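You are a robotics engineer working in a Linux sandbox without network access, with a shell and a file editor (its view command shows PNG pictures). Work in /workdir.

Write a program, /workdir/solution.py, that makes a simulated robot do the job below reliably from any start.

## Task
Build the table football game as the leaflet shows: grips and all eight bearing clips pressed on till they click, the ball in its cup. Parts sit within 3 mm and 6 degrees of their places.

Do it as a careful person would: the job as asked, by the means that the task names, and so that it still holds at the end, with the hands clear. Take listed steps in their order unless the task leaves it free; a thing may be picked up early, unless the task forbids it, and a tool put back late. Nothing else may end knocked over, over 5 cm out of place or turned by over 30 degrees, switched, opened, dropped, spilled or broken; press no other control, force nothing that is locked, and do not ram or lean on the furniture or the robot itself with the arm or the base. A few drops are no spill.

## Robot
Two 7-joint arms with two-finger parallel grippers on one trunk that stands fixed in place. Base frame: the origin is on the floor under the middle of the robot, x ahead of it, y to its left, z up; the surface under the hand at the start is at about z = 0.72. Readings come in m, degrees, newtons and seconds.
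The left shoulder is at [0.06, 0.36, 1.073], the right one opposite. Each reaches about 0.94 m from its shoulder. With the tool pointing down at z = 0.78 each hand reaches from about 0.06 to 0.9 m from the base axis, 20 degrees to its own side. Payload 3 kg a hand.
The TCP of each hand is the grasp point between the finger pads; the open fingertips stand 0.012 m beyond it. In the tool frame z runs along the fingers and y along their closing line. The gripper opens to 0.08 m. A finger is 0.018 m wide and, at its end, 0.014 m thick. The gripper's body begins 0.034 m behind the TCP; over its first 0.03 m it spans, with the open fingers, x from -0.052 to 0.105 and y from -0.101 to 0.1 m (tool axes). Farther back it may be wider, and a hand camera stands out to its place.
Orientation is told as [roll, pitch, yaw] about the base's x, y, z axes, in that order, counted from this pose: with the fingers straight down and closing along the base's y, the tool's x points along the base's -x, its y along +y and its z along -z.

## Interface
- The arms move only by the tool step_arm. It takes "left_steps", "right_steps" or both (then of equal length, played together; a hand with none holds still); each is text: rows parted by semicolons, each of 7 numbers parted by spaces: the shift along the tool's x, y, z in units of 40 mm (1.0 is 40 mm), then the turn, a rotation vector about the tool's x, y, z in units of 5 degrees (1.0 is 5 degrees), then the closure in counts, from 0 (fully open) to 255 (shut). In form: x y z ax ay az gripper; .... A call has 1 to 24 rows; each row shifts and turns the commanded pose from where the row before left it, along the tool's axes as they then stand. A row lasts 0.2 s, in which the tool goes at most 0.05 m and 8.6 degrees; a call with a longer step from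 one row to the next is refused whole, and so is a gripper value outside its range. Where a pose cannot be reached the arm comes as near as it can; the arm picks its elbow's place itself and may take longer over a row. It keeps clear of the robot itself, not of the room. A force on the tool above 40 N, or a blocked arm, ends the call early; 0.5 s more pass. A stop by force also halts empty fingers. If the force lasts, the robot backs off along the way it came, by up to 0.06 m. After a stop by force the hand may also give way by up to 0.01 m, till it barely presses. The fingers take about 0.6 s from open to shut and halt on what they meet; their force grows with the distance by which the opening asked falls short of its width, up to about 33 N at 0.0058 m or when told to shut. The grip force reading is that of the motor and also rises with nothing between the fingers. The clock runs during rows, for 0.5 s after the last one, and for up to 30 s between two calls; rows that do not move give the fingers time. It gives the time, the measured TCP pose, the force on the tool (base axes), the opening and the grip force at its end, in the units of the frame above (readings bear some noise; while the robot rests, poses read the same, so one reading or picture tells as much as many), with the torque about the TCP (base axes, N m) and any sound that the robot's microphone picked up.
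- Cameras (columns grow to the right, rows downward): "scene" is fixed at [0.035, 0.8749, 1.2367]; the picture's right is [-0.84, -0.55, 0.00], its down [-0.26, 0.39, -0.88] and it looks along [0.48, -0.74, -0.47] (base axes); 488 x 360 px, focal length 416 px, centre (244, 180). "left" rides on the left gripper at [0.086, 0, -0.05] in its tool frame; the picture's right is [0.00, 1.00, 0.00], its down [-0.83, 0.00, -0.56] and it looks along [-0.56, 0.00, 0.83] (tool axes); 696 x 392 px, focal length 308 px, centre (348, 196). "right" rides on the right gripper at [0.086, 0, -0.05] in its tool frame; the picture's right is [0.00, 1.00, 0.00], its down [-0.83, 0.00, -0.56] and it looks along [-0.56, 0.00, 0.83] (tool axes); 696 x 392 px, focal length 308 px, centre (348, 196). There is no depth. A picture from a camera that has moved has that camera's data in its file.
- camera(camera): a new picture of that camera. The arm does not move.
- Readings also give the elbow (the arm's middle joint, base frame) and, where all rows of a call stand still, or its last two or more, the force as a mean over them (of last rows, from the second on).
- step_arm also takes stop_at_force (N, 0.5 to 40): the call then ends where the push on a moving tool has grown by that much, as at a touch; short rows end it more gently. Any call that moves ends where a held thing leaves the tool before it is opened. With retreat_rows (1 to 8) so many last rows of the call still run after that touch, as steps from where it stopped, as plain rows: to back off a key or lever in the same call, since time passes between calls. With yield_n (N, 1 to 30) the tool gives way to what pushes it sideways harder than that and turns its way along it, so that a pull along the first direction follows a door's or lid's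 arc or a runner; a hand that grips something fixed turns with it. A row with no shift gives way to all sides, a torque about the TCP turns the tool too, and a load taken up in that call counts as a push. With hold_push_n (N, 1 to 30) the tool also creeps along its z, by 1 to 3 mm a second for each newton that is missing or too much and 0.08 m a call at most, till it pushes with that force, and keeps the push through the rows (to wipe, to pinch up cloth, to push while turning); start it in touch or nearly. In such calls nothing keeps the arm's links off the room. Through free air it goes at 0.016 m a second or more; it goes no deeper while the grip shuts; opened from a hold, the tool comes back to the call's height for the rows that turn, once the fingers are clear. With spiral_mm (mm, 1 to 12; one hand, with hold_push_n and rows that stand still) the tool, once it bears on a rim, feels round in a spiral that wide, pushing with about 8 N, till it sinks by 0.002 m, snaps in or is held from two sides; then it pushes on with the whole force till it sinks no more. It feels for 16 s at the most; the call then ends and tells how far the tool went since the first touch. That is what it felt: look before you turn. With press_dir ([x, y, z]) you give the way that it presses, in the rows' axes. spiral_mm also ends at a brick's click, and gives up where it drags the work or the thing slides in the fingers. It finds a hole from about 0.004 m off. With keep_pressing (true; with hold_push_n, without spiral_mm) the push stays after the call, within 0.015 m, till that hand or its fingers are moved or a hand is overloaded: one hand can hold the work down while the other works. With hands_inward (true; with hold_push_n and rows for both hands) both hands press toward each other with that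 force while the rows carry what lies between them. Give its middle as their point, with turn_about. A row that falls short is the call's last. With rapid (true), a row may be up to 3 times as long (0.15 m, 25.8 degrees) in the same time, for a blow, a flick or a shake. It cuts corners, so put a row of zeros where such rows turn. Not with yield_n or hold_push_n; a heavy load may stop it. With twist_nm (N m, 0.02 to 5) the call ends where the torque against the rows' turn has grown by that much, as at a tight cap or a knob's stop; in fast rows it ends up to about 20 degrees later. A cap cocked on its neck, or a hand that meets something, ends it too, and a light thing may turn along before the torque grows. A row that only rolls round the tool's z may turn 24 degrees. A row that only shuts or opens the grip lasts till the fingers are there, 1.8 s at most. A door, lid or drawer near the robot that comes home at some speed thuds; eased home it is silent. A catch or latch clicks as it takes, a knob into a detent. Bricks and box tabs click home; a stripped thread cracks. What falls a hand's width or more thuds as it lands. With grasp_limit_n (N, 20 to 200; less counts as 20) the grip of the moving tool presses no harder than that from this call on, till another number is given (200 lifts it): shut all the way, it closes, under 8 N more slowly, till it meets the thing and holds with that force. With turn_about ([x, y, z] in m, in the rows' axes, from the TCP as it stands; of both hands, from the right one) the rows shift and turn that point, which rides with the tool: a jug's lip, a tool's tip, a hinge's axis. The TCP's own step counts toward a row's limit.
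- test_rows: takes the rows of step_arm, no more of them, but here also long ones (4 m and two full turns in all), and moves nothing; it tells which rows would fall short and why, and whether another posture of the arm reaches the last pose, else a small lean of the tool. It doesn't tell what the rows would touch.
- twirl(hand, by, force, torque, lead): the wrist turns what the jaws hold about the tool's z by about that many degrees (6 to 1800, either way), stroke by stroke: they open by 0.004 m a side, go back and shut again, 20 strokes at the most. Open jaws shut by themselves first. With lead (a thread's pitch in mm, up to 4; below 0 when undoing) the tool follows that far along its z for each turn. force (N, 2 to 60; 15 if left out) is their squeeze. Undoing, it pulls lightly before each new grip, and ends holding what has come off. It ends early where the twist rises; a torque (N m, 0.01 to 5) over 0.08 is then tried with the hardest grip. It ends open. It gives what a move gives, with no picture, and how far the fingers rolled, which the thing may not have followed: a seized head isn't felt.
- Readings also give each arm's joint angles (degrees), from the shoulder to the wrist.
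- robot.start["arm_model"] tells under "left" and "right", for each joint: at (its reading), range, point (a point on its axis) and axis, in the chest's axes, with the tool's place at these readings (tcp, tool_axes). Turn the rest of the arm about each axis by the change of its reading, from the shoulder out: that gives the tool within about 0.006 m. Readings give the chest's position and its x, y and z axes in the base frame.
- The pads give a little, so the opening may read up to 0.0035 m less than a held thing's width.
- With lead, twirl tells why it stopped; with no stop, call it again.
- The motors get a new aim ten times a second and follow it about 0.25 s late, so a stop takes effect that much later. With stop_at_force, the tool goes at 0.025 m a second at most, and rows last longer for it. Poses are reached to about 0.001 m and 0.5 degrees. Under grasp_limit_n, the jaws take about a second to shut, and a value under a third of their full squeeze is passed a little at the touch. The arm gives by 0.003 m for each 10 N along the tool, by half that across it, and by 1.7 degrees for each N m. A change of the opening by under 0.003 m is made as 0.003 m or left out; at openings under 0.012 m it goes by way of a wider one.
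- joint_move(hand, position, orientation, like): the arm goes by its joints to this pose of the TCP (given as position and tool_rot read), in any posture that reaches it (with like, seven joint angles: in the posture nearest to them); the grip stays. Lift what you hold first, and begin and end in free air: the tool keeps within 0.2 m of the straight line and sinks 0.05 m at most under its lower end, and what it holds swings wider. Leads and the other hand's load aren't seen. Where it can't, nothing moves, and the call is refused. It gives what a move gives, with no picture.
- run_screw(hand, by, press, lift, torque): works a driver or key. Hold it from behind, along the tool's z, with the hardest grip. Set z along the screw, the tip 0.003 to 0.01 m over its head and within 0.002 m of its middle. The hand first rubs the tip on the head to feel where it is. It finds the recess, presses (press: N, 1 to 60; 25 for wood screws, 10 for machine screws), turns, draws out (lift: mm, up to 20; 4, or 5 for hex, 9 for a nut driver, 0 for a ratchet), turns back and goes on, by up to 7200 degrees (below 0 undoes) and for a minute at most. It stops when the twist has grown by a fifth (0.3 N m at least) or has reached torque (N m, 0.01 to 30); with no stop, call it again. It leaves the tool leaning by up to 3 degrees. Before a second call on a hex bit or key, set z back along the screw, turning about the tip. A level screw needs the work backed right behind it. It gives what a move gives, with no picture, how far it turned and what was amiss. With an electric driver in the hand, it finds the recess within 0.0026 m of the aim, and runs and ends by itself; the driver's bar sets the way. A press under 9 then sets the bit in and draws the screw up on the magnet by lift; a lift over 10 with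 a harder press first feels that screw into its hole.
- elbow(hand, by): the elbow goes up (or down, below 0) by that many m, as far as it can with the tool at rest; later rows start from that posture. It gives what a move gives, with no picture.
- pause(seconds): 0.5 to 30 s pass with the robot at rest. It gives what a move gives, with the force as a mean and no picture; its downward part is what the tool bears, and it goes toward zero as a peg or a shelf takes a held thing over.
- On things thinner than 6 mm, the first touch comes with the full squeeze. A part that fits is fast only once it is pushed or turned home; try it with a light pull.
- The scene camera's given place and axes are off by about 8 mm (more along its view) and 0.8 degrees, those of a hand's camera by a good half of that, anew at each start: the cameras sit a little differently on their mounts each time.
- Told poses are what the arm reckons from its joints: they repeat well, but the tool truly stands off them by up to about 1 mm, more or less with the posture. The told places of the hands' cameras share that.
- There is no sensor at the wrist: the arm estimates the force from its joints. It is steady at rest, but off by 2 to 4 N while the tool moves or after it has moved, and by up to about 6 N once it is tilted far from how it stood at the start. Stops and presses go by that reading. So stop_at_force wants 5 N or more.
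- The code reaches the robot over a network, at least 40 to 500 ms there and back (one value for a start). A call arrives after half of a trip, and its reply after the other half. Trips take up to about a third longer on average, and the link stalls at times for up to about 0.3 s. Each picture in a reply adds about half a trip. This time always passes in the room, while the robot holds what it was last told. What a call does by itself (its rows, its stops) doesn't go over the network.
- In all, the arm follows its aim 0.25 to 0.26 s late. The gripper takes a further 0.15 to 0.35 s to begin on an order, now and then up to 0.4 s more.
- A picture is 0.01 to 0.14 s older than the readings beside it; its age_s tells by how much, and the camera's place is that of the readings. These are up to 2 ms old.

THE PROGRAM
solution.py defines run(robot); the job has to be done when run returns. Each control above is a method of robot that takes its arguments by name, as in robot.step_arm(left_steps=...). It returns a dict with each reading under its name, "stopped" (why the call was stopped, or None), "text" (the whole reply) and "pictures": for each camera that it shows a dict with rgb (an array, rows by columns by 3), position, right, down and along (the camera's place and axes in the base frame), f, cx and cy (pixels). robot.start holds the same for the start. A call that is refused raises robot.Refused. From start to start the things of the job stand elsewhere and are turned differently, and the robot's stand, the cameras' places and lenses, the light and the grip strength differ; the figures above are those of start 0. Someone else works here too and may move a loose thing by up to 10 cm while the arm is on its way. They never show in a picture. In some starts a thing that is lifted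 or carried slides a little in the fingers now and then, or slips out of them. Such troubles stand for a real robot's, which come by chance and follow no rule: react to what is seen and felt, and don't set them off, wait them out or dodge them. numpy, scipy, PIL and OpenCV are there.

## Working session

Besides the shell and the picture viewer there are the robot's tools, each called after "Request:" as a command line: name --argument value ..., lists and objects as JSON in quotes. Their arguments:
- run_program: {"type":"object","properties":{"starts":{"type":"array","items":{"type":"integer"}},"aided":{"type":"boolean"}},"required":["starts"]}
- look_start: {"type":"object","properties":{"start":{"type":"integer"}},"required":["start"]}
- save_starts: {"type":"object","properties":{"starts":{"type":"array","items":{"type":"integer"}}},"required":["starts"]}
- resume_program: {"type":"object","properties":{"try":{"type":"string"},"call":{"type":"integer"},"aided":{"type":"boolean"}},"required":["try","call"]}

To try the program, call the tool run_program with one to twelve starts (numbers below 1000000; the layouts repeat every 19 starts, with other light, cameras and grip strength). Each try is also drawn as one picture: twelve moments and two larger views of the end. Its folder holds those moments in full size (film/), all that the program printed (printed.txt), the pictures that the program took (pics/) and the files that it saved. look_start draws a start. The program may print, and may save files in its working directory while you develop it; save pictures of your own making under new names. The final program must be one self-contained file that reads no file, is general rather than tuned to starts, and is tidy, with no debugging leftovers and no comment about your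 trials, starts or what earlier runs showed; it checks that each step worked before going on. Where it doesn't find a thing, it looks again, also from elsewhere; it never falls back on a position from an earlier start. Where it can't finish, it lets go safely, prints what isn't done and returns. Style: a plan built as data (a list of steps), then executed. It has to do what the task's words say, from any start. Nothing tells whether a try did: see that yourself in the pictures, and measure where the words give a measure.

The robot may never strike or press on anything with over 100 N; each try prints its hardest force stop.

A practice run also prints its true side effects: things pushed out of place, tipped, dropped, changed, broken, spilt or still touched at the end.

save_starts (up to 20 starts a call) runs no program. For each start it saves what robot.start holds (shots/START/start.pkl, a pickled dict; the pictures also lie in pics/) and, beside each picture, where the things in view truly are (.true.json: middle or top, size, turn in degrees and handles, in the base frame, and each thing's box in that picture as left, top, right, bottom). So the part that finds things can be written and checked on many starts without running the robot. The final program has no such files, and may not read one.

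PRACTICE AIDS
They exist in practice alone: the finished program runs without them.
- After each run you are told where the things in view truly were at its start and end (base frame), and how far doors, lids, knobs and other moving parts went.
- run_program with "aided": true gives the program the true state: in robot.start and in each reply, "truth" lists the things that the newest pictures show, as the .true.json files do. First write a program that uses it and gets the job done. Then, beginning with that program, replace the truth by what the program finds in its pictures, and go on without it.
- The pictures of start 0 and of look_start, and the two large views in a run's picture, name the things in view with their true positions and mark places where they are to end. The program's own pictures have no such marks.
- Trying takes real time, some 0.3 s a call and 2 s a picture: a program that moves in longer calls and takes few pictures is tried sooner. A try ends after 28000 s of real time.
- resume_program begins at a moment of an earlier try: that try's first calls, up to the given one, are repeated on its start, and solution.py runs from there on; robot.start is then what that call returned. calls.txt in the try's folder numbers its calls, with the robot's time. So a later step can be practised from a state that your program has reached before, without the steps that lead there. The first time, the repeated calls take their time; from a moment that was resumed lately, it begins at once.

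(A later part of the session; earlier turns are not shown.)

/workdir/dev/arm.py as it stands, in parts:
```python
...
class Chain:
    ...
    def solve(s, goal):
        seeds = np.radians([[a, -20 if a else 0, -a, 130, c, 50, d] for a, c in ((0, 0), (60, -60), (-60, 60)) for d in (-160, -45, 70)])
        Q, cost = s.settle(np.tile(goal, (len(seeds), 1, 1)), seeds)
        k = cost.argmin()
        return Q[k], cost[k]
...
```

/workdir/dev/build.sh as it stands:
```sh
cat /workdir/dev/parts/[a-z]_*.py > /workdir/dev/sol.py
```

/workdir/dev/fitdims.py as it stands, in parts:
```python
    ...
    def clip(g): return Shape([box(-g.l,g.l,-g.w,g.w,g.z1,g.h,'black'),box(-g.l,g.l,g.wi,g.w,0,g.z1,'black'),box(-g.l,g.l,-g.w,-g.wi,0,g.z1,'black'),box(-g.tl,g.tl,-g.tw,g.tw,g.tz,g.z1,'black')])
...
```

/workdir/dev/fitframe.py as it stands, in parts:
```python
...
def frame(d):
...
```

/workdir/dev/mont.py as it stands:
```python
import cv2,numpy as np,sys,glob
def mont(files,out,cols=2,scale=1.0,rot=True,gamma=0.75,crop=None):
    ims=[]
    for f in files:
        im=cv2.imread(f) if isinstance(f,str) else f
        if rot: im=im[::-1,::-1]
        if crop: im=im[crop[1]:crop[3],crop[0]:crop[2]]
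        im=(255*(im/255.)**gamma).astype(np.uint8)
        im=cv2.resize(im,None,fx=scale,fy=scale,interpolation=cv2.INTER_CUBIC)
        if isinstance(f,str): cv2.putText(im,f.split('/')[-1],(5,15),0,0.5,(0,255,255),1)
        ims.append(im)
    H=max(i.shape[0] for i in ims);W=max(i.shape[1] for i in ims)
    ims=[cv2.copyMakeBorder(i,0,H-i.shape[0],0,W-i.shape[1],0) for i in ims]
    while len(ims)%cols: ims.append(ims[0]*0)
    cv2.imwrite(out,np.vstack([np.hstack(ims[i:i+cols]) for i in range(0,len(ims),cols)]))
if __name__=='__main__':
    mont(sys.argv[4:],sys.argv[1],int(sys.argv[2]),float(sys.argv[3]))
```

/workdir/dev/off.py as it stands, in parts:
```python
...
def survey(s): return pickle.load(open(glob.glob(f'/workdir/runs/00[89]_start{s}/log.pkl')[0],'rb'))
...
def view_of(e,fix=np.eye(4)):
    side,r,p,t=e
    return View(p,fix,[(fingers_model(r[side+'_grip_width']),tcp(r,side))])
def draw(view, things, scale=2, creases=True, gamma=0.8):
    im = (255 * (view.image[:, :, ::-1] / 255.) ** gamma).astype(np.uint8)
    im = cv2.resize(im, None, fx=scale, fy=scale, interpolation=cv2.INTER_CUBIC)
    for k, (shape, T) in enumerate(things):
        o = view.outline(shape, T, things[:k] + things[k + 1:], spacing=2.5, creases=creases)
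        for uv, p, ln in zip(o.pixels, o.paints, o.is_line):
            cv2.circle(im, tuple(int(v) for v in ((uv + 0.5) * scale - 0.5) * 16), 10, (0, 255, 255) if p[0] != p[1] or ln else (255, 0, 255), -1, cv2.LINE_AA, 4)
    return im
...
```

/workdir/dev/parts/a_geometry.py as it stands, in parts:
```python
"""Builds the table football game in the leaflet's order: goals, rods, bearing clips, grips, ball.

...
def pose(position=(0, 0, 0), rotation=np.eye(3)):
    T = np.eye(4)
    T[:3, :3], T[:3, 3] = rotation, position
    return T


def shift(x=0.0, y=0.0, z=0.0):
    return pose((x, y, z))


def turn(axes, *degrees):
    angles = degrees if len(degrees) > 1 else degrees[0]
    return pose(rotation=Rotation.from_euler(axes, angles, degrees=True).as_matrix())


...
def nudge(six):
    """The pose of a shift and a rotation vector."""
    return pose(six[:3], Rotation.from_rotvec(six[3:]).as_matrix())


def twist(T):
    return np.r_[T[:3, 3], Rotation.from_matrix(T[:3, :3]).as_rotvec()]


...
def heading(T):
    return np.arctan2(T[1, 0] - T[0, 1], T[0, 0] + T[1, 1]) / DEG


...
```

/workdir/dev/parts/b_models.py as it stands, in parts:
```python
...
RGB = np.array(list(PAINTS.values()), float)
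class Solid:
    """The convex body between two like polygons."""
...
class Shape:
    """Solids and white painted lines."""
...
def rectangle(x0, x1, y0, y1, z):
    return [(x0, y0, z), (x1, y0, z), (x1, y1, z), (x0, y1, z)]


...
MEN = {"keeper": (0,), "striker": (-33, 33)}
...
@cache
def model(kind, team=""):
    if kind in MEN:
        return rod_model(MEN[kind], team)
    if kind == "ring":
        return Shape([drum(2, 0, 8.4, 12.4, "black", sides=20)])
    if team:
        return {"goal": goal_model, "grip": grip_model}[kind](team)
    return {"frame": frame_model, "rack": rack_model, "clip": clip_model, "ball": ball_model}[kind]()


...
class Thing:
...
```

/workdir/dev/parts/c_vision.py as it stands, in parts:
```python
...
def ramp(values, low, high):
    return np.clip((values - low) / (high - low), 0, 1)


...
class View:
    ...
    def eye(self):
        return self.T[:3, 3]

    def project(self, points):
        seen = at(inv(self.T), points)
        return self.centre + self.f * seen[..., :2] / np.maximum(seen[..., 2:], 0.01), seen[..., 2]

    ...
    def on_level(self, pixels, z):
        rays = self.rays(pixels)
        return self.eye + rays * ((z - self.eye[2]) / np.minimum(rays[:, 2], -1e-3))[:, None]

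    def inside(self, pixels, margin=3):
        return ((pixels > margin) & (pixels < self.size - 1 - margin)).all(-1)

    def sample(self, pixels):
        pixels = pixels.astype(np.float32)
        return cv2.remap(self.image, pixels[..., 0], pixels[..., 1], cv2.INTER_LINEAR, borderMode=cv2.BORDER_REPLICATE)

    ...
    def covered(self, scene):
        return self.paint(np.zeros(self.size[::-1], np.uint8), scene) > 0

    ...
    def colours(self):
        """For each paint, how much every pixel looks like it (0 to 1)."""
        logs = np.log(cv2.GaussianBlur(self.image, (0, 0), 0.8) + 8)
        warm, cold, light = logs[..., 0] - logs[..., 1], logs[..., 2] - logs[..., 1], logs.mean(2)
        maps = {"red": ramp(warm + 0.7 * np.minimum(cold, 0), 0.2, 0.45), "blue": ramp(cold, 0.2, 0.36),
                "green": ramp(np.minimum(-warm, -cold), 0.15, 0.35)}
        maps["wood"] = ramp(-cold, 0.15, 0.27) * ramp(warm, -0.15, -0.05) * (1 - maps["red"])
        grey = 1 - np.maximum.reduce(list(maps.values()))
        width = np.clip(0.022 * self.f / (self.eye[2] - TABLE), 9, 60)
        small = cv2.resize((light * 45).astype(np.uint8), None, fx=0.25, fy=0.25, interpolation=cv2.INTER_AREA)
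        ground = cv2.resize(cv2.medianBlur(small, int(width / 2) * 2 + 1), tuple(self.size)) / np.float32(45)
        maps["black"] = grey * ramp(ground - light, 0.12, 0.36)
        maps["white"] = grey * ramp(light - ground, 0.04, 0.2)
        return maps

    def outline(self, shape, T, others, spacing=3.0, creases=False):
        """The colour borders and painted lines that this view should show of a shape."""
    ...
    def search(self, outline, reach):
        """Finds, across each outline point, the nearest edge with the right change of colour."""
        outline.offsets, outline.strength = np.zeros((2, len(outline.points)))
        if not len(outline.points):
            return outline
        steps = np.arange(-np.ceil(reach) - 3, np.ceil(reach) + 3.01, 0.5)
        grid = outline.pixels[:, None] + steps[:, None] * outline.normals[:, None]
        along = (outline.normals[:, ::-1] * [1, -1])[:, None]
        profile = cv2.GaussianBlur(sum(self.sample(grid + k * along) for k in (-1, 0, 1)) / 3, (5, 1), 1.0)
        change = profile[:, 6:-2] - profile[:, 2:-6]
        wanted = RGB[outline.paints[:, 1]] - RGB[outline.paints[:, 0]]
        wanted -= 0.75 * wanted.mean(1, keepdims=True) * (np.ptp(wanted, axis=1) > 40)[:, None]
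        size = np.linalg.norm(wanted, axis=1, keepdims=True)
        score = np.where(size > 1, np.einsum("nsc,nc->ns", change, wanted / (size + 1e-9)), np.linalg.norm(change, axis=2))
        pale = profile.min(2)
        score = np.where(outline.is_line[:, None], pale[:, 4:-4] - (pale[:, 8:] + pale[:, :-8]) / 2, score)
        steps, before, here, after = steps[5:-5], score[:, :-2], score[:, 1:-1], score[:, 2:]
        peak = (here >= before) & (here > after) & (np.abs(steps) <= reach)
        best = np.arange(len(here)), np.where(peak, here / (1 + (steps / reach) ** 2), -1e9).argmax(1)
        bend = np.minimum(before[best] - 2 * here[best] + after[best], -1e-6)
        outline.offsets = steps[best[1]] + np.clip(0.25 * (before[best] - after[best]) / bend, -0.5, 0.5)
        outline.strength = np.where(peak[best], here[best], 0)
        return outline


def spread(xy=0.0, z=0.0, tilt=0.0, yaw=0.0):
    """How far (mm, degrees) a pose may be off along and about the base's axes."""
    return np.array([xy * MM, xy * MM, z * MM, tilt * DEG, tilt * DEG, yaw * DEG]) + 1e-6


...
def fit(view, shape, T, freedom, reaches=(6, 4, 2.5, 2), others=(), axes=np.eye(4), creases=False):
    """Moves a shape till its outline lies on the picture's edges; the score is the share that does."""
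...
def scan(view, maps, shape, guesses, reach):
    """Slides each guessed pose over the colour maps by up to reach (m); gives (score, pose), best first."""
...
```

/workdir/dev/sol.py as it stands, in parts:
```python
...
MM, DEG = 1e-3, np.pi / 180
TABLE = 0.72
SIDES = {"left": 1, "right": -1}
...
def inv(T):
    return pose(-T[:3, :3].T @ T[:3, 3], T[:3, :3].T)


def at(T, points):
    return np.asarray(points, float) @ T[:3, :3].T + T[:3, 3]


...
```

View /workdir/tmp/a.png

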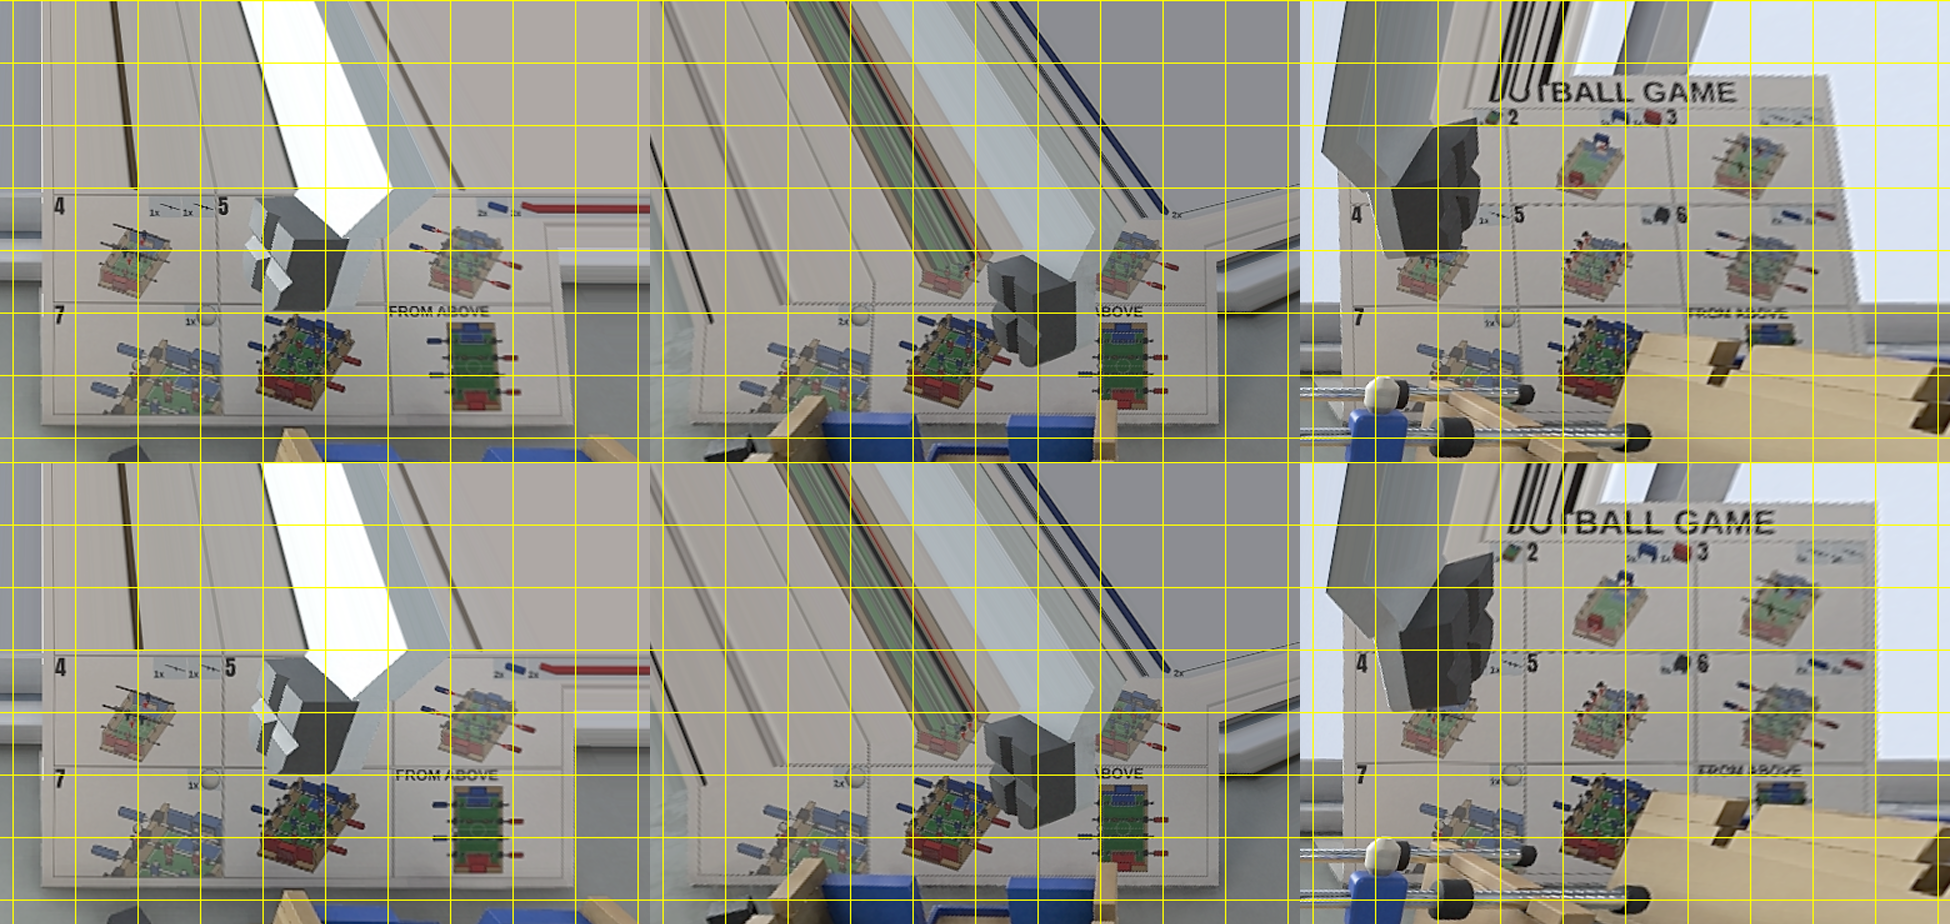

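```bash
cd /workdir; python - <<'E'
p='dev/parts/c_vision.py'; s=open(p).read()
old=s[s.index("        warm, cold, light = logs"):s.index("        maps[\"black\"]")]
new='''        warm, cold, light = logs[..., 0] - logs[..., 1], logs[..., 2] - logs[..., 1], logs.mean(2)
        plain = (np.abs(warm) < 0.3) & (np.abs(cold) < 0.18) & (light > np.median(light) - 0.3)
        warm, cold = warm - np.median(warm[plain]), cold - np.median(cold[plain])
        maps = {"red": ramp(warm + 0.7 * np.minimum(cold, 0), 0.25, 0.5), "blue": ramp(cold, 0.18, 0.36),
                "green": ramp(np.minimum(-warm, -cold), 0.12, 0.32)}
        maps["wood"] = ramp(warm - cold, 0.2, 0.36) * ramp(warm, 0, 0.08) * (1 - maps["red"])
        grey = 1 - np.maximum.reduce(list(maps.values()))
        level = np.median(light[plain])
        maps["vivid"] = (1 - grey) * (logs.max(2) > level)
        small = cv2.resize((45 * np.where(grey > 0.5, light, level)).astype(np.uint8), None, fx=0.25, fy=0.25)
        width = int(np.clip(0.011 * self.f / (self.eye[2] - TABLE), 5, 30))
        ground = cv2.resize(cv2.medianBlur(small, 2 * width + 1), tuple(self.size)) / np.float32(45)
'''
s=s.replace(old,new); open(p,'w').write(s)
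p='dev/parts/b_models.py'; s=open(p).read()
s=s.replace('''@cache
def model''','''def leaflet_model():
    """A board that leans back from its lower edge, in strips for the height map."""
    return Shape([Solid(rectangle(0.5 * w, 0.5 * w + 20, -213, 213, 0), rectangle(0.5 * w, 0.5 * w + 20, -213, 213, 0.866 * w + 9), "white")
                  for w in range(0, 307, 10)])


@cache
def model''').replace('"ball": ball_model}','"ball": ball_model,\n            "leaflet": leaflet_model}')
open(p,'w').write(s)
E
cat > dev/parts/d_find.py <<'E'
# ---------------------------------------------------------------- finding things

FLAT = spread(xy=8, yaw=20)

# Per paint: the kinds that a blob of it may be, the blob's area in mm^2, and the maps that the scan uses.
BLOBS = [("green", ["frame"], 5000, 60000), ("wood", ["rack"], 3000, 40000),
         ("red", ["goal", "grip"], 400, 9000), ("blue", ["goal", "grip"], 400, 9000),
         ("black", ["clip", "ring"], 150, 3500), ("white", ["ball"], 100, 900)]
RESTS = {"grip": [shift(z=10 * MM)], "ball": [shift(z=10 * MM)]}
YAWS = {"frame": range(0, 360, 6), "rack": range(0, 180, 6), "ring": [0], "ball": [0]}
TWO_WAYS = {"goal", "grip"}


def blobs(view, colour, least, most):
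    """Middle pixel and radius (m) of the patches of a colour map."""
    mask = cv2.morphologyEx((colour > 0.5).astype(np.uint8), cv2.MORPH_OPEN, np.ones((3, 3)))
    count, _, stats, middles = cv2.connectedComponentsWithStats(cv2.morphologyEx(mask, cv2.MORPH_CLOSE, np.ones((5, 5))))
    for middle, area in zip(middles[1:], stats[1:, cv2.CC_STAT_AREA]):
        depth = view.project(view.on_level(middle, TABLE + 0.015)[0])[1]
        area *= (depth / view.f / MM) ** 2
        if depth < 0.65 and least < area < most:
            yield middle, np.sqrt(area / np.pi) * MM


def identify(view, maps, pixel, radius, kind, team, others):
    """The best pose of one kind of thing at a blob."""
    shape, guesses = model(kind, team), []
    for rest, yaw in product(RESTS.get(kind, [np.eye(4)]), YAWS.get(kind, range(0, 180, 15))):
        T = shift(z=TABLE) @ turn("z", yaw) @ rest
        middle = at(T, shape.middle)
        guesses.append(pose(view.on_level(pixel, middle[2])[0] - middle) @ T)
    ranked = scan(view, maps, shape, guesses, 0.7 * radius)
    ranked = scan(view, maps, shape, [T for _, T in ranked[:4]], 0.2 * radius)
    if ranked[0][0] < 0.25:
        return Thing(kind, team, ranked[0][1])
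    tries = [T for _, T in ranked[:3]]
    if kind in TWO_WAYS:
        tries += [pose(T[:3, 3]) @ turn("z", 180) @ pose(rotation=T[:3, :3]) for T in tries]
    reaches = (12, 8, 5, 3, 2) if radius > 0.04 else (5, 3, 2)
    best = max((fit(view, shape, T, FLAT, reaches, others) for T in tries), key=lambda result: result.score)
    return Thing(kind, team, best.T, best.score * min(1, best.count / 12))


def rods_in(view, rack, others):
    """The rods that lie in a rack."""
    for x in (-30 * MM, 30 * MM):
        tries = []
        for kind, team, yaw in product(MEN, ("red", "blue"), (0, 180)):
            T = rack.T @ shift(x, 0, 55.1 * MM) @ turn("z", yaw)
            match = scan(view, {team: view.colours[team]}, model(kind, team), [T], 0.01)[0][0]
            if match > 0.25:
                result = fit(view, model(kind, team), T, spread(xy=4, yaw=1), (8, 5, 3, 2), others)
                tries.append(Thing(kind, team, result.T, result.score * min(1, result.count / 40)))
        if tries:
            yield max(tries, key=lambda thing: thing.score)


def find_things(view, known, wanted):
    """New things of the wanted kinds in a picture; known is the scene so far."""
    found = []
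    for paint, kinds, least, most in BLOBS:
        kinds = [kind for kind in kinds if kind in wanted]
        if not kinds:
            continue
        others = known + [(thing.shape, thing.T) for thing in found]
        free = 1 - cv2.dilate(view.covered(others + view.hand).astype(np.float32), np.ones((5, 5)))
        maps = {name: view.colours[name] * free for name in (("green", "red", "blue") if paint == "green" else (paint,))}
        team = paint if paint in ("red", "blue") else ""
        for pixel, radius in blobs(view, maps[paint], least, most):
            best = max((identify(view, maps, pixel, radius, kind, team, others) for kind in kinds), key=lambda thing: thing.score)
            if best.score > 0.3:
                found.append(best)
                if best.kind == "rack":
                    found += rods_in(view, best, others + [(best.shape, best.T)])
    return found


def find_leaflet(views, known):
    """The pose at which the leaflet's printed grid lies best on the dark lines of the pictures."""
    cell, reach = 0.004, 64
    xs, ys = np.meshgrid(np.arange(0.55, 1.4, cell), np.arange(-0.5, 0.5, cell), indexing="ij")
    rows = {8: 41, 30: 4, 52: 4, 75: 4, 97: 41, 119: 4, 141: 4, 164: 4, 186: 41}
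    votes = dict.fromkeys(rows, 0)
    for view in views:
        light = np.log(cv2.GaussianBlur(view.image.mean(2), (0, 0), 0.7) + 8)
        lines = ramp(cv2.morphologyEx(light, cv2.MORPH_BLACKHAT, np.ones((5, 5))), 0.03, 0.1)
        lines = (cv2.GaussianBlur(lines, (0, 0), 1.2) - cv2.GaussianBlur(lines, (0, 0), 5)) * ~view.covered(known + view.hand)
        for up in rows:
            pixels = view.project(np.stack([xs, ys, 0 * xs + TABLE + 0.866 * up * MM], -1))[0].astype(np.float32)
            votes[up] += cv2.remap(lines, pixels[..., 0], pixels[..., 1], cv2.INTER_LINEAR)
    best = (-np.inf, None)
    for yaw in np.arange(-12, 12.5, 1):
        total = 0
        for up, count in rows.items():
            for across in np.linspace(-203, 203, count):
                i, j = np.round(at(turn("z", yaw), [0.5 * up * MM, across * MM, 0])[:2] / cell).astype(int) + [16, reach]
                total = total + votes[up][i:i + len(xs) - reach - 16, j:j + len(xs[0]) - 2 * reach] * (1 if count > 4 else 2)
        i, j = np.unravel_index(total.argmax(), total.shape)
        if total[i, j] > best[0]:
            best = total[i, j], shift(xs[i + 16, 0], ys[0, j + reach], TABLE) @ turn("z", yaw)
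    return Thing("leaflet", "", best[1], best[0])


E
sh dev/build.sh
cat > tmp/a.py <<'E'
import sys; sys.path.insert(0,'/workdir/dev')
from off import *
ALL={'frame','rack','goal','grip','clip','ring','ball'}
KEY={'table football frame':'frame','keeper rod':'keeper','striker rod':'striker','red goal':'goal','blue goal':'goal','game ball':'ball','rod grip':'grip','bearing clip':'clip'}
ims=[]
for s in map(int,sys.argv[1:]):
    L=survey(s); vs=[view_of(e) for e in L[:4]]
    for v,e in zip(vs,L):
        t=time.time(); f=find_things(v,[],ALL)
        print(s,round(time.time()-t,1),' '.join(f'{x.team[:1]}{x.kind}:{x.score:.2f}' for x in f))
        im=draw(v,[(x.shape,x.T) for x in f],scale=1)[::-1,::-1].copy()
        for x in f: cv2.putText(im,f'{x.kind}{x.score:.2f}',tuple((v.size-v.project(x.middle)[0]+[8,-8]).astype(int)),0,0.45,(255,255,255),1)
        ims.append(im)
    t=time.time(); lf=find_leaflet(vs,[]); print('leaflet',lf.T[:3,3],heading(lf.T),lf.score,time.time()-t)
mont(ims,'tmp/a.png',4,0.72,gamma=1,rot=False)
E
python tmp/a.py 9 1 6 17
```

```text
9 2.3 frame:0.78 rgoal:0.66 rgrip:0.88 rgrip:0.79 rgrip:0.31 bgoal:0.42 clip:0.34 clip:0.52 clip:0.81 clip:0.57 clip:0.89 clip:0.36 clip:0.41 clip:0.89 clip:0.43 ring:0.50 ball:0.37
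9 3.9 frame:0.60 rack:0.74 rkeeper:0.74 rstriker:0.82 rack:0.74 rkeeper:0.74 rstriker:0.81 rgoal:0.73 rgrip:0.94 rgrip:0.84 rgrip:0.32 rgrip:0.40 rgrip:0.40 bgrip:0.31 bgrip:0.56 clip:0.57 clip:0.37 clip:0.93 clip:0.87 clip:0.31 ring:0.30 clip:0.49 clip:0.48 clip:0.59 clip:0.51 clip:0.55 clip:0.45 clip:0.60 ball:0.33 ball:0.65 ball:0.30 ball:0.59 ball:0.48 ball:0.50
9 2.6 frame:0.86 rack:0.36 bstriker:0.31 rgoal:0.42 rgoal:0.34 bgoal:0.72 bgrip:0.93 bgrip:0.95 clip:0.45 clip:0.35 clip:0.41 clip:0.60 clip:0.46 clip:0.86 ring:0.88 clip:0.46 clip:0.95 clip:0.43 clip:0.73 ring:0.50 ball:0.36
9 2.7 frame:0.69 rack:0.75 bstriker:0.84 bkeeper:0.83 rgoal:0.31 rgoal:0.41 rgrip:0.44 bgoal:0.73 bgrip:0.93 bgrip:0.92 bgrip:0.37 ring:0.33 ring:0.88 clip:0.42 clip:0.95 clip:0.88 clip:0.36 clip:0.90 clip:0.42 clip:0.44 clip:0.40 clip:0.54 clip:0.53 clip:0.40 clip:0.34 clip:0.56 clip:0.44 clip:0.35 ball:0.83 ball:0.36 ball:0.38
leaflet [ 0.718 -0.156  0.72 ] 0.0 12.938984 0.19839262962341309
1 2.7 frame:0.56 rack:0.55 rstriker:0.79 rkeeper:0.78 rack:0.55 rkeeper:0.78 rstriker:0.79 rgoal:0.68 rgrip:0.34 rgrip:0.83 rgrip:0.95 bgrip:0.30 clip:0.70 clip:0.85 clip:0.49 clip:0.35 ring:0.39 ring:0.48 ball:0.30
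1 2.0 frame:0.64 rack:0.66 rkeeper:0.78 rstriker:0.71 rack:0.66 rkeeper:0.78 rstriker:0.71 rgrip:0.89 rgoal:0.57 rgrip:0.96 bgrip:0.47 clip:0.32 clip:0.43 ring:0.60 clip:0.42 clip:0.50 clip:0.49 clip:0.81 ring:0.36 clip:0.50
1 2.5 frame:0.34 rack:0.37 rack:0.70 bkeeper:0.46 rack:0.43 bkeeper:0.24 bkeeper:0.14 rgrip:0.53 rgoal:0.32 bgrip:0.87 bgrip:0.88 clip:0.33 clip:0.31 clip:0.40 clip:0.90 ring:0.93 clip:0.91 clip:0.94 clip:0.34 clip:0.87 clip:0.35 clip:0.58 clip:0.53 clip:0.44 ball:0.33 ball:0.93 ball:0.36
1 2.5 rack:0.65 rack:0.63 bstriker:0.71 bkeeper:0.64 rack:0.63 bstriker:0.71 bkeeper:0.64 rgoal:0.45 rgoal:0.42 rgrip:0.46 bgrip:0.84 bgoal:0.62 bgrip:0.47 clip:0.44 clip:0.87 clip:0.80 clip:0.90 ring:0.32 ring:0.57 clip:0.37 clip:0.54 clip:0.42 ring:0.48 clip:0.49 clip:0.66 clip:0.54 clip:0.51 clip:0.48 ring:0.59 clip:0.42 ring:0.55 ball:0.31 ball:0.46 ball:0.30 ball:0.41
leaflet [ 0.802 -0.084  0.72 ] -6.000000000000001 14.433527 0.17148590087890625
6 2.5 frame:0.50 rack:0.78 rkeeper:0.86 rstriker:0.79 rack:0.61 rstriker:0.79 rkeeper:0.85 rgrip:0.76 clip:0.31 clip:0.39 clip:0.92 clip:0.88 clip:0.48 clip:0.95 clip:0.43 ball:0.36 ball:0.33
6 3.0 rack:0.48 rack:0.65 rkeeper:0.67 rstriker:0.75 rack:0.65 rkeeper:0.67 rstriker:0.75 rgrip:0.80 rgrip:0.36 rgoal:0.56 rgrip:0.38 bgrip:0.41 bgoal:0.56 clip:0.83 clip:0.86 clip:0.58 clip:0.51 clip:0.48 clip:0.40 clip:0.61 clip:0.50 ring:0.37 clip:0.43 ring:0.41 clip:0.61 clip:0.59 ring:0.55 ball:0.35
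6 3.2 frame:0.56 rack:0.63 bstriker:0.72 bkeeper:0.52 rack:0.63 bstriker:0.72 bkeeper:0.52 rgrip:0.58 rgoal:0.35 bgoal:0.73 bgrip:0.93 bgrip:0.88 clip:0.47 clip:0.31 clip:0.35 clip:0.38 clip:0.43 clip:0.79 clip:0.39 ring:0.90 clip:0.52 clip:0.88 clip:0.50 clip:0.88 clip:0.43 ring:0.48 clip:0.46 clip:0.45 clip:0.59 ball:0.41 ball:0.84 ball:0.38
6 3.3 frame:0.45 rack:0.57 bstriker:0.61 bkeeper:0.73 rack:0.57 bkeeper:0.72 bstriker:0.61 rgoal:0.49 rgoal:0.38 rgoal:0.61 bgoal:0.59 bgrip:0.89 bgrip:0.91 ring:0.86 clip:0.37 clip:0.63 clip:0.32 clip:0.51 clip:0.86 clip:0.55 clip:0.51 clip:0.53 clip:0.38 clip:0.55 clip:0.82 ring:0.35 clip:0.51 clip:0.55 clip:0.37 ring:0.53 ring:0.76 clip:0.54 clip:0.34 ball:0.76 ball:0.62
leaflet [0.85  0.092 0.72 ] 3.0 24.002476 0.17143797874450684
17 3.4 frame:0.36 rack:0.59 rkeeper:0.77 rstriker:0.77 rack:0.59 rkeeper:0.77 rstriker:0.77 rgrip:0.81 rgrip:0.95 rgoal:0.68 rgoal:0.52 bgrip:0.38 clip:0.39 clip:0.34 ring:0.31 clip:0.33 clip:0.62 clip:0.47 clip:0.41 ring:0.60 clip:0.91 ring:0.52 clip:0.35 ball:0.41
17 2.2 rack:0.64 rkeeper:0.69 rstriker:0.72 rack:0.64 rkeeper:0.69 rstriker:0.72 rgrip:0.32 rgoal:0.53 rgrip:0.53 rgrip:0.37 bgrip:0.39 bgrip:0.52 clip:0.89 clip:0.35 clip:0.33 clip:0.90 clip:0.38 clip:0.56 clip:0.47 clip:0.36 clip:0.58 clip:0.54 ring:0.30 ball:0.32 ball:0.59 ball:0.36
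17 3.4 frame:0.74 rack:0.75 bstriker:0.87 bkeeper:0.83 rack:0.75 bstriker:0.87 bkeeper:0.83 rgoal:0.45 rgoal:0.32 bgrip:0.96 bgrip:0.94 clip:0.55 clip:0.31 clip:0.87 clip:0.90 ring:0.86 clip:0.51 clip:0.93 clip:0.39 clip:0.82 clip:0.46 clip:0.46 ring:0.35 ring:0.51 ring:0.44 ball:0.85
17 2.7 frame:0.65 rack:0.80 bstriker:0.89 bkeeper:0.82 rack:0.80 bstriker:0.89 bkeeper:0.82 rgoal:0.36 rgrip:0.36 rgrip:0.37 bgrip:0.80 bgrip:0.95 bgoal:0.66 bgrip:0.47 clip:0.92 ring:0.45 clip:0.45 clip:0.47 clip:0.49 clip:0.50 clip:0.51 ring:0.40 ball:0.34
leaflet [0.618 0.232 0.72 ] 0.0 18.345198 0.18208861351013184
```

View /workdir/tmp/a.png

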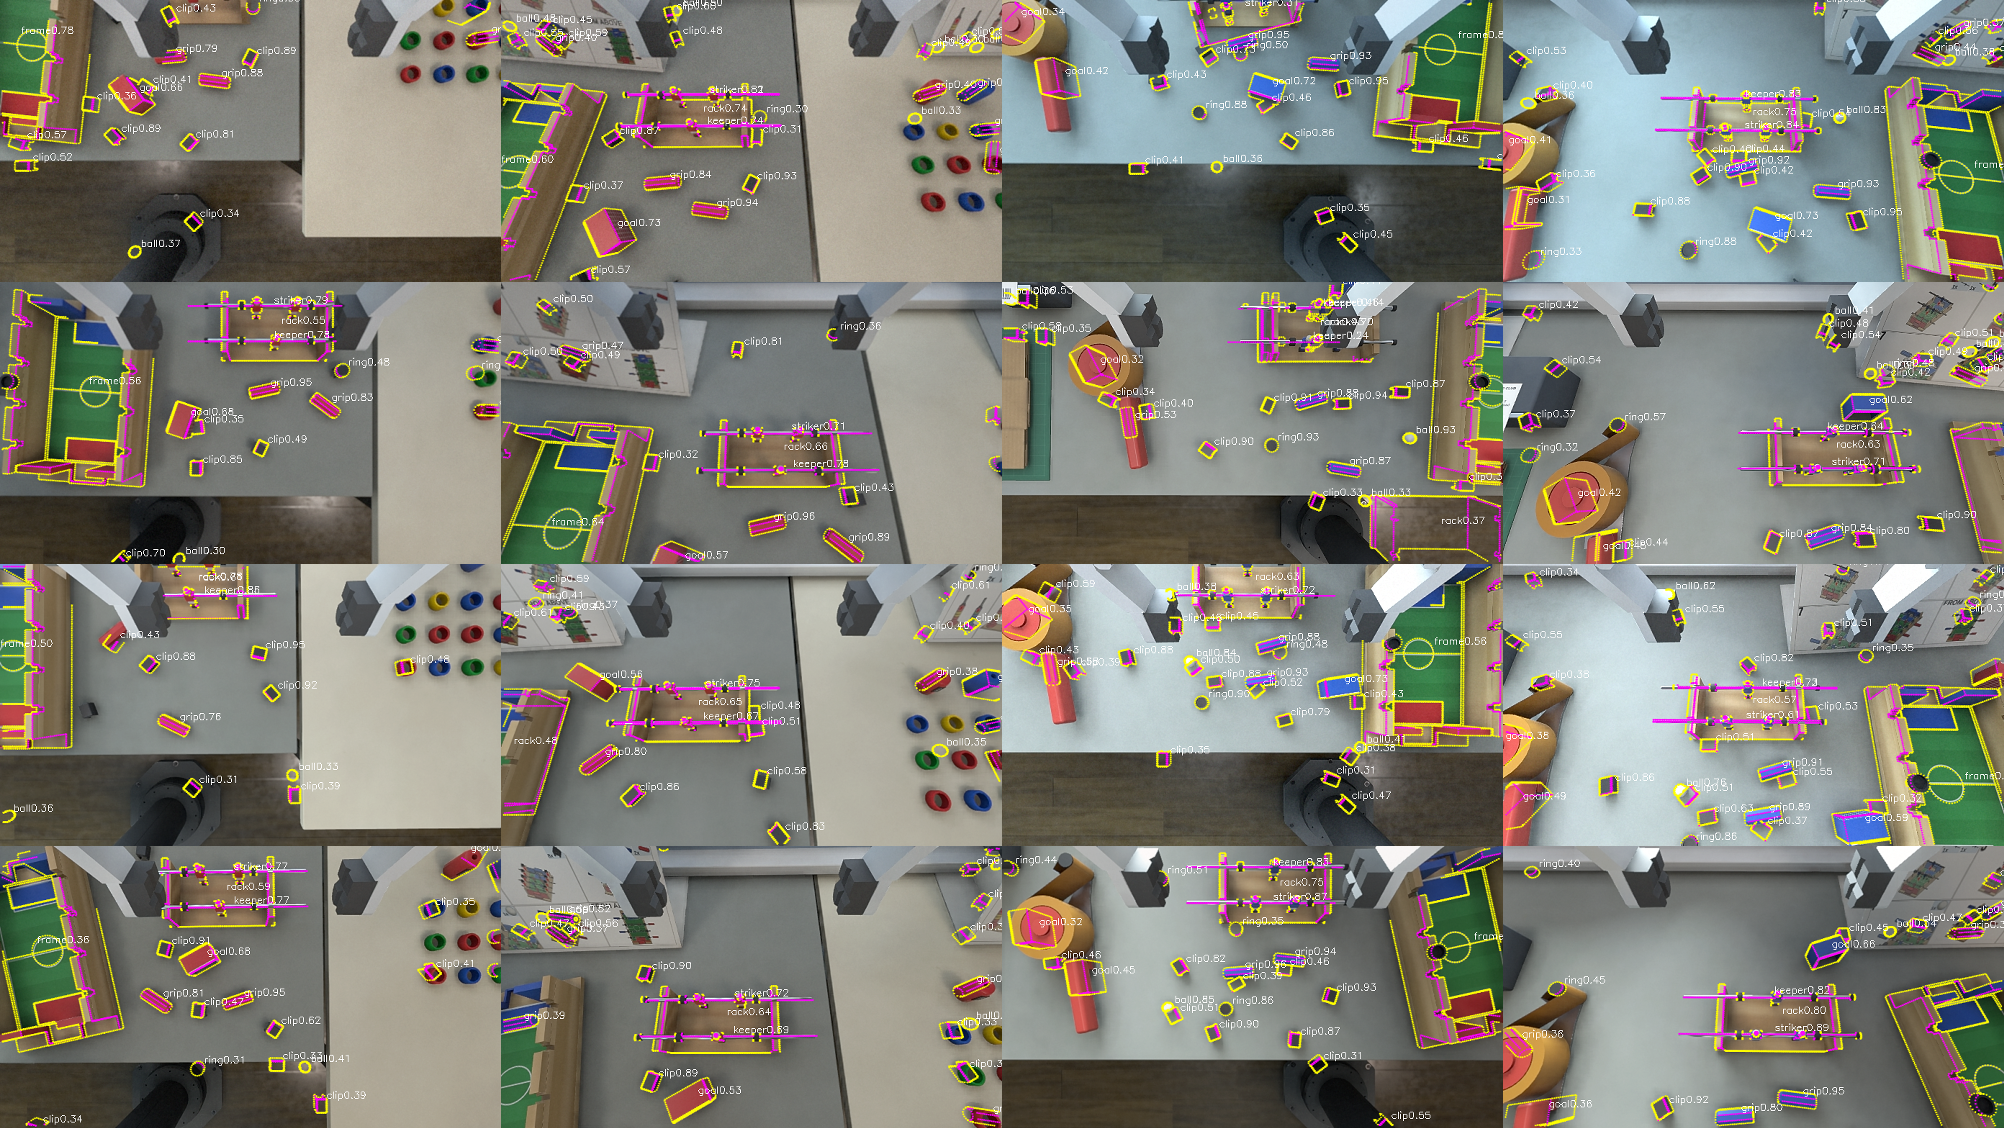

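```bash
cd /workdir; python - <<'E'
p='dev/parts/c_vision.py'; s=open(p).read()
old=s[s.index("        steps = np.arange(-np.ceil(reach) - 3"):s.index("def spread(")]
new='''        steps = np.arange(-np.ceil(reach) - 4, np.ceil(reach) + 4.01, 0.5)
        grid = outline.pixels[:, None] + steps[:, None] * outline.normals[:, None]
        along = (outline.normals[:, ::-1] * [1, -1])[:, None]
        profile = cv2.GaussianBlur(sum(self.sample(grid + k * along) for k in (-1, 0, 1)) / 3, (5, 1), 1.0)
        change = profile[:, 4:] - profile[:, :-4]
        wanted = RGB[outline.paints[:, 1]] - RGB[outline.paints[:, 0]]
        wanted -= 0.75 * wanted.mean(1, keepdims=True) * (np.ptp(wanted, axis=1) > 40)[:, None]
        size = np.linalg.norm(wanted, axis=1, keepdims=True)
        edge = np.where(size > 1, np.einsum("nsc,nc->ns", change, wanted / (size + 1e-9)), np.linalg.norm(change, axis=2))
        score = np.where(outline.is_line[:, None], profile.min(2)[:, 2:-2], edge)
        # What stands out of its surroundings is a real edge or line; a shadow's soft border does not.
        crisp = score[:, 5:-5] - np.maximum(score[:, 10:] + score[:, :-10], 0) / 2
        steps, before, here, after = steps[7:-7], score[:, 4:-6], score[:, 5:-5], score[:, 6:-4]
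        peak = (here >= before) & (here > after) & (np.abs(steps) <= reach)
        best = np.arange(len(here)), np.where(peak, crisp / (1 + (steps / reach) ** 2), -1e9).argmax(1)
        bend = np.minimum(before[best] - 2 * here[best] + after[best], -1e-6)
        outline.offsets = steps[best[1]] + np.clip(0.25 * (before[best] - after[best]) / bend, -0.5, 0.5)
        outline.strength = np.where(peak[best], crisp[best], 0)
        return outline


'''
s=s.replace(old,new); open(p,'w').write(s)
p='dev/parts/d_find.py'; s=open(p).read()
old=s[s.index("def find_things"):s.index("def find_leaflet")]
new='''def confirm(thing, views, others):
    """Scores a thing by the three views that show most of it, and refines its pose by them."""
    results = [fit(view, thing.shape, thing.T, spread(xy=1.5, yaw=4), (3, 2), others)
               for view in views if view.inside(view.project(thing.middle)[0], 10)]
    results = sorted((result for result in results if result.count > 15), key=lambda result: -result.count)[:3]
    if results:
        thing.T = max(results, key=lambda result: result.score * result.count ** 0.5).T
        thing.score = np.mean([thing.score] + [result.score for result in results])
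    return thing.score


def find_things(views, known, wanted, witnesses=()):
    """New things of the wanted kinds; known is the scene so far, witnesses are further views."""
    found = []
    for (paint, kinds, least, most), view in product(BLOBS, views):
        kinds = [kind for kind in kinds if kind in wanted]
        if not kinds:
            continue
        others = known + scene_of(found)
        free = 1 - cv2.dilate(view.covered(others + view.hand).astype(np.float32), np.ones((5, 5)))
        maps = {name: view.colours[name] * free for name in (("green", "red", "blue") if paint == "green" else (paint,))}
        team = paint if paint in ("red", "blue") else ""
        for pixel, radius in blobs(view, maps[paint], least, most):
            options = [identify(view, maps, pixel, radius, kind, team, others) for kind in kinds]
            options = [thing for thing in options if thing.score > 0.3 and not overlaps(thing, found)]
            for thing in options:
                confirm(thing, [other for other in (*views, *witnesses) if other is not view], others)
            best = max(options, key=lambda thing: thing.score, default=None)
            if best and best.score > THRESH:
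                found.append(best)
                if best.kind == "rack":
                    found += rods_in(best, [*views, *witnesses], others + scene_of([best]))
    return found


def overlaps(thing, things):
    radius = np.ptp(thing.shape.points, axis=0)[:2].min()
    return any(np.linalg.norm(thing.middle - other.middle) < 0.8 * radius for other in things)


def calibrate(views, T):
    """How a camera sits on its mount, the frame's pose, and the worst misfit, from views of the frame."""
    x, slack = np.zeros(10), np.diag(spread(xy=0.25, z=0.25, tilt=0.04, yaw=0.04) ** 2)
    prior = np.r_[spread(5, 5, 0.5, 0.5), spread(20, 0.4, 0, 5)[[0, 1, 2, 5]]]

    def frame_pose(x):
        return pose(x[6:9]) @ T @ turn("z", x[9] / DEG)

    def misfits(x):
        for view, result in zip(views, results):
            expected = view.T @ inv(view.told @ nudge(x[:6])) @ frame_pose(x)
            miss = np.r_[expected[:3, 3] - result.T[:3, 3], twist(expected @ inv(result.T))[3:]]
            yield np.linalg.solve(np.linalg.cholesky(np.linalg.inv(result.information + np.eye(6)) + slack), miss)

    for reaches in ((20, 14, 10, 7, 5, 3), (5, 3, 2, 2)):
        for view in views:
            view.T = view.told @ nudge(x[:6])
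        results = [fit(view, model("frame"), frame_pose(x), spread(6, 6, 0.6, 1), reaches) for view in views]
        x = least_squares(lambda x: np.concatenate([*misfits(x), x / prior]), x, loss="soft_l1", x_scale=prior).x
    worst = max(np.abs(miss).max() + 10 * (result.score < 0.45) for miss, result in zip(misfits(x), results))
    return nudge(x[:6]), frame_pose(x), worst


'''
s=s.replace(old,new)
old=s[s.index("def rods_in"):s.index("def confirm")]
new='''def rods_in(rack, views, others):
    """The rods that lie in a rack."""
    for x in (-30 * MM, 30 * MM):
        place, tries = rack.T @ shift(x, 0, 55.1 * MM), []
        view = max(views, key=lambda view: len(view.outline(model("striker", "red"), place, others).points))
        for kind, team, yaw in product(MEN, ("red", "blue"), (0, 180)):
            shape, T = model(kind, team), place @ turn("z", yaw)
            if scan(view, {team: view.colours[team]}, shape, [T], 0.01)[0][0] > 0.25:
                result = fit(view, shape, T, spread(xy=4, z=1, yaw=1), (8, 5, 3, 2), others)
                tries.append(Thing(kind, team, result.T, result.score))
        best = max(tries, key=lambda thing: confirm(thing, views, others), default=None)
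        if best and best.score > 0.5:
            yield best


'''
s=s.replace(old,new).replace('FLAT =','THRESH = 0.45\nFLAT =')
open(p,'w').write(s)
p='dev/parts/b_models.py'; s=open(p).read()
s=s.rstrip()+'''


def scene_of(things):
    return [(thing.shape, thing.T) for thing in things]


'''
open(p,'w').write(s)
E
sh dev/build.sh
cat > dev/t_cal.py <<'E'
import sys; sys.path.insert(0,'/workdir/dev')
from off import *
out={}
for s in range(19):
    L=survey(s); tr=[t for e in L for t in e[3] if 'frame' in t['name']][0]; line=f'{s}'
    for side in SIDES:
        t=time.time()
        vs=[view_of(e) for e in L[4:] if e[0]==side]
        f=find_things(vs[:1],[],{'frame'})
        if not f: line+=' none'; continue
        T=f[0].T; T[2,3]=0.72
        err,F,worst=calibrate(vs,T); out[s,side]=err,F
        line+=f' | n{len(vs)} sc{f[0].score:.2f} w{worst:.1f} {np.round(twist(err)*1000,1)} F {np.round((at(F,[0,.0035,.043])-tr["centre"])*1000,1)} {(heading(F)-tr["yaw"]-90+180)%360-180:.2f} {time.time()-t:.0f}s'
    print(line)
pickle.dump(out,open('/workdir/tmp/cal.pkl','wb'))
E
python dev/t_cal.py
```

```text
0 | n4 sc0.78 w2.3 [ 4.8 -1.1  1.2 -1.1 -1.5  0.1] F [ 0.6 -0.2 -0. ] 0.05 2s none
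1 none | n4 sc0.51 w1.7 [-2.7 -2.3 -5.  -0.4  0.4 -0.5] F [-0.1  0.8  0.4] 0.05 2s
2 | n4 sc0.53 w1.5 [ 0.1  0.9 -3.7  1.6 -0.7 -5.9] F [-0.6  0.5 -0. ] 0.28 2s | n4 sc0.52 w1.8 [-2.2 -5.3 -4.3  0.9  7.3 -6.3] F [0.2 0.7 0.1] 0.45 2s
3 | n3 sc0.48 w1.3 [-0.7 -1.3 -4.4  1.  -2.  -0.1] F [ 1.1 -0.7 -0. ] -0.56 1s | n4 sc0.79 w2.0 [-1.6  3.4 -1.  -2.8  5.6  4. ] F [ 0.1 -0.1  0.2] 0.03 2s
4 | n4 sc0.77 w2.0 [-4.9 -1.9  0.3 -3.  -8.6  2.6] F [ 1.6 -0.2 -0.1] 0.37 2s | n4 sc0.74 w2.3 [-5.1 -4.  -1.8 -1.5  2.4  3.9] F [ 0.1 -0.   0.1] 0.65 2s
5 | n4 sc0.55 w2.3 [-0.4  1.8 -3.3 10.9 -3.5 -3. ] F [ 0.8 -1.4  0.2] -0.64 2s none
6 none none
7 | n3 sc0.76 w1.7 [ 0.5 -6.1 -3.  -2.8  7.4 -1.7] F [-1.  -0.2 -0. ] -0.28 1s none
8 | n3 sc0.69 w1.2 [ 1.6 -1.2 -1.2 -1.3 10.7  0. ] F [0.7 0.5 0. ] 0.27 1s | n3 sc0.70 w0.8 [ 4.7  0.9 -1.7  2.4 -7.  -3.3] F [-0.1  0.2 -0. ] -0.16 1s
9 | n3 sc0.78 w0.8 [ 1.2  3.1 -0.3  7.2  3.2  0.8] F [-1.3 -0.9  0. ] -0.61 2s | n3 sc0.67 w0.9 [ 5.8 -6.8 -1.5  0.3  0.9 -3.3] F [-0.6  0.5 -0. ] -0.17 2s
10 none | n4 sc0.56 w1.4 [-5.4 -0.8  3.2 -1.9 -1.5  3.2] F [-0.9 -0.5  0.1] -0.59 2s
11 | n3 sc0.48 w0.8 [-0.9 -1.1  1.3  6.  -3.9  2.1] F [ 0.2  1.3 -0.1] 0.23 2s none
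12 | n4 sc0.73 w1.1 [ 1.3 -3.2  0.9  7.2  3.6 -1.6] F [-0.8 -1.1  0.1] -0.08 2s | n4 sc0.55 w1.7 [-2.3 -2.3 -3.9 -1.7 -6.4  4.9] F [-0.7 -0.3  0.3] -0.06 2s
13 | n3 sc0.65 w2.9 [ 2.7 -3.2 -3.2 -3.4 -1.4 -8.5] F [ 1.8 -0.6  0.1] 0.04 1s | n3 sc0.71 w1.4 [-1.   3.4 -0.4  5.1  5.8  6.1] F [-0.2  0.4  0. ] -0.49 2s
14 none | n4 sc0.49 w1.8 [-5.7 -0.7 -4.5 -2.4  0.2 -1.3] F [0.5 0.5 0.1] 0.49 2s
15 | n4 sc0.77 w1.2 [ 4.6 -1.5  0.4  0.9  3.4 -1.6] F [ 0.3 -0.3  0. ] -0.06 2s | n4 sc0.63 w2.9 [  2.3  -0.7   3.3  -1.    8.  -15.9] F [ 0.8 -0.5 -0. ] 0.34 2s
16 none none
17 | n4 sc0.75 w1.7 [ 1.  -2.5 -0.   3.7  2.1 -7.3] F [-0.  -0.5  0.3] 0.70 1s | n4 sc0.51 w5.6 [-3.2 -1.1 -3.7 -6.  11.6 -1.2] F [ 0.6 -1.2 -0.2] 1.16 1s
18 none none
```

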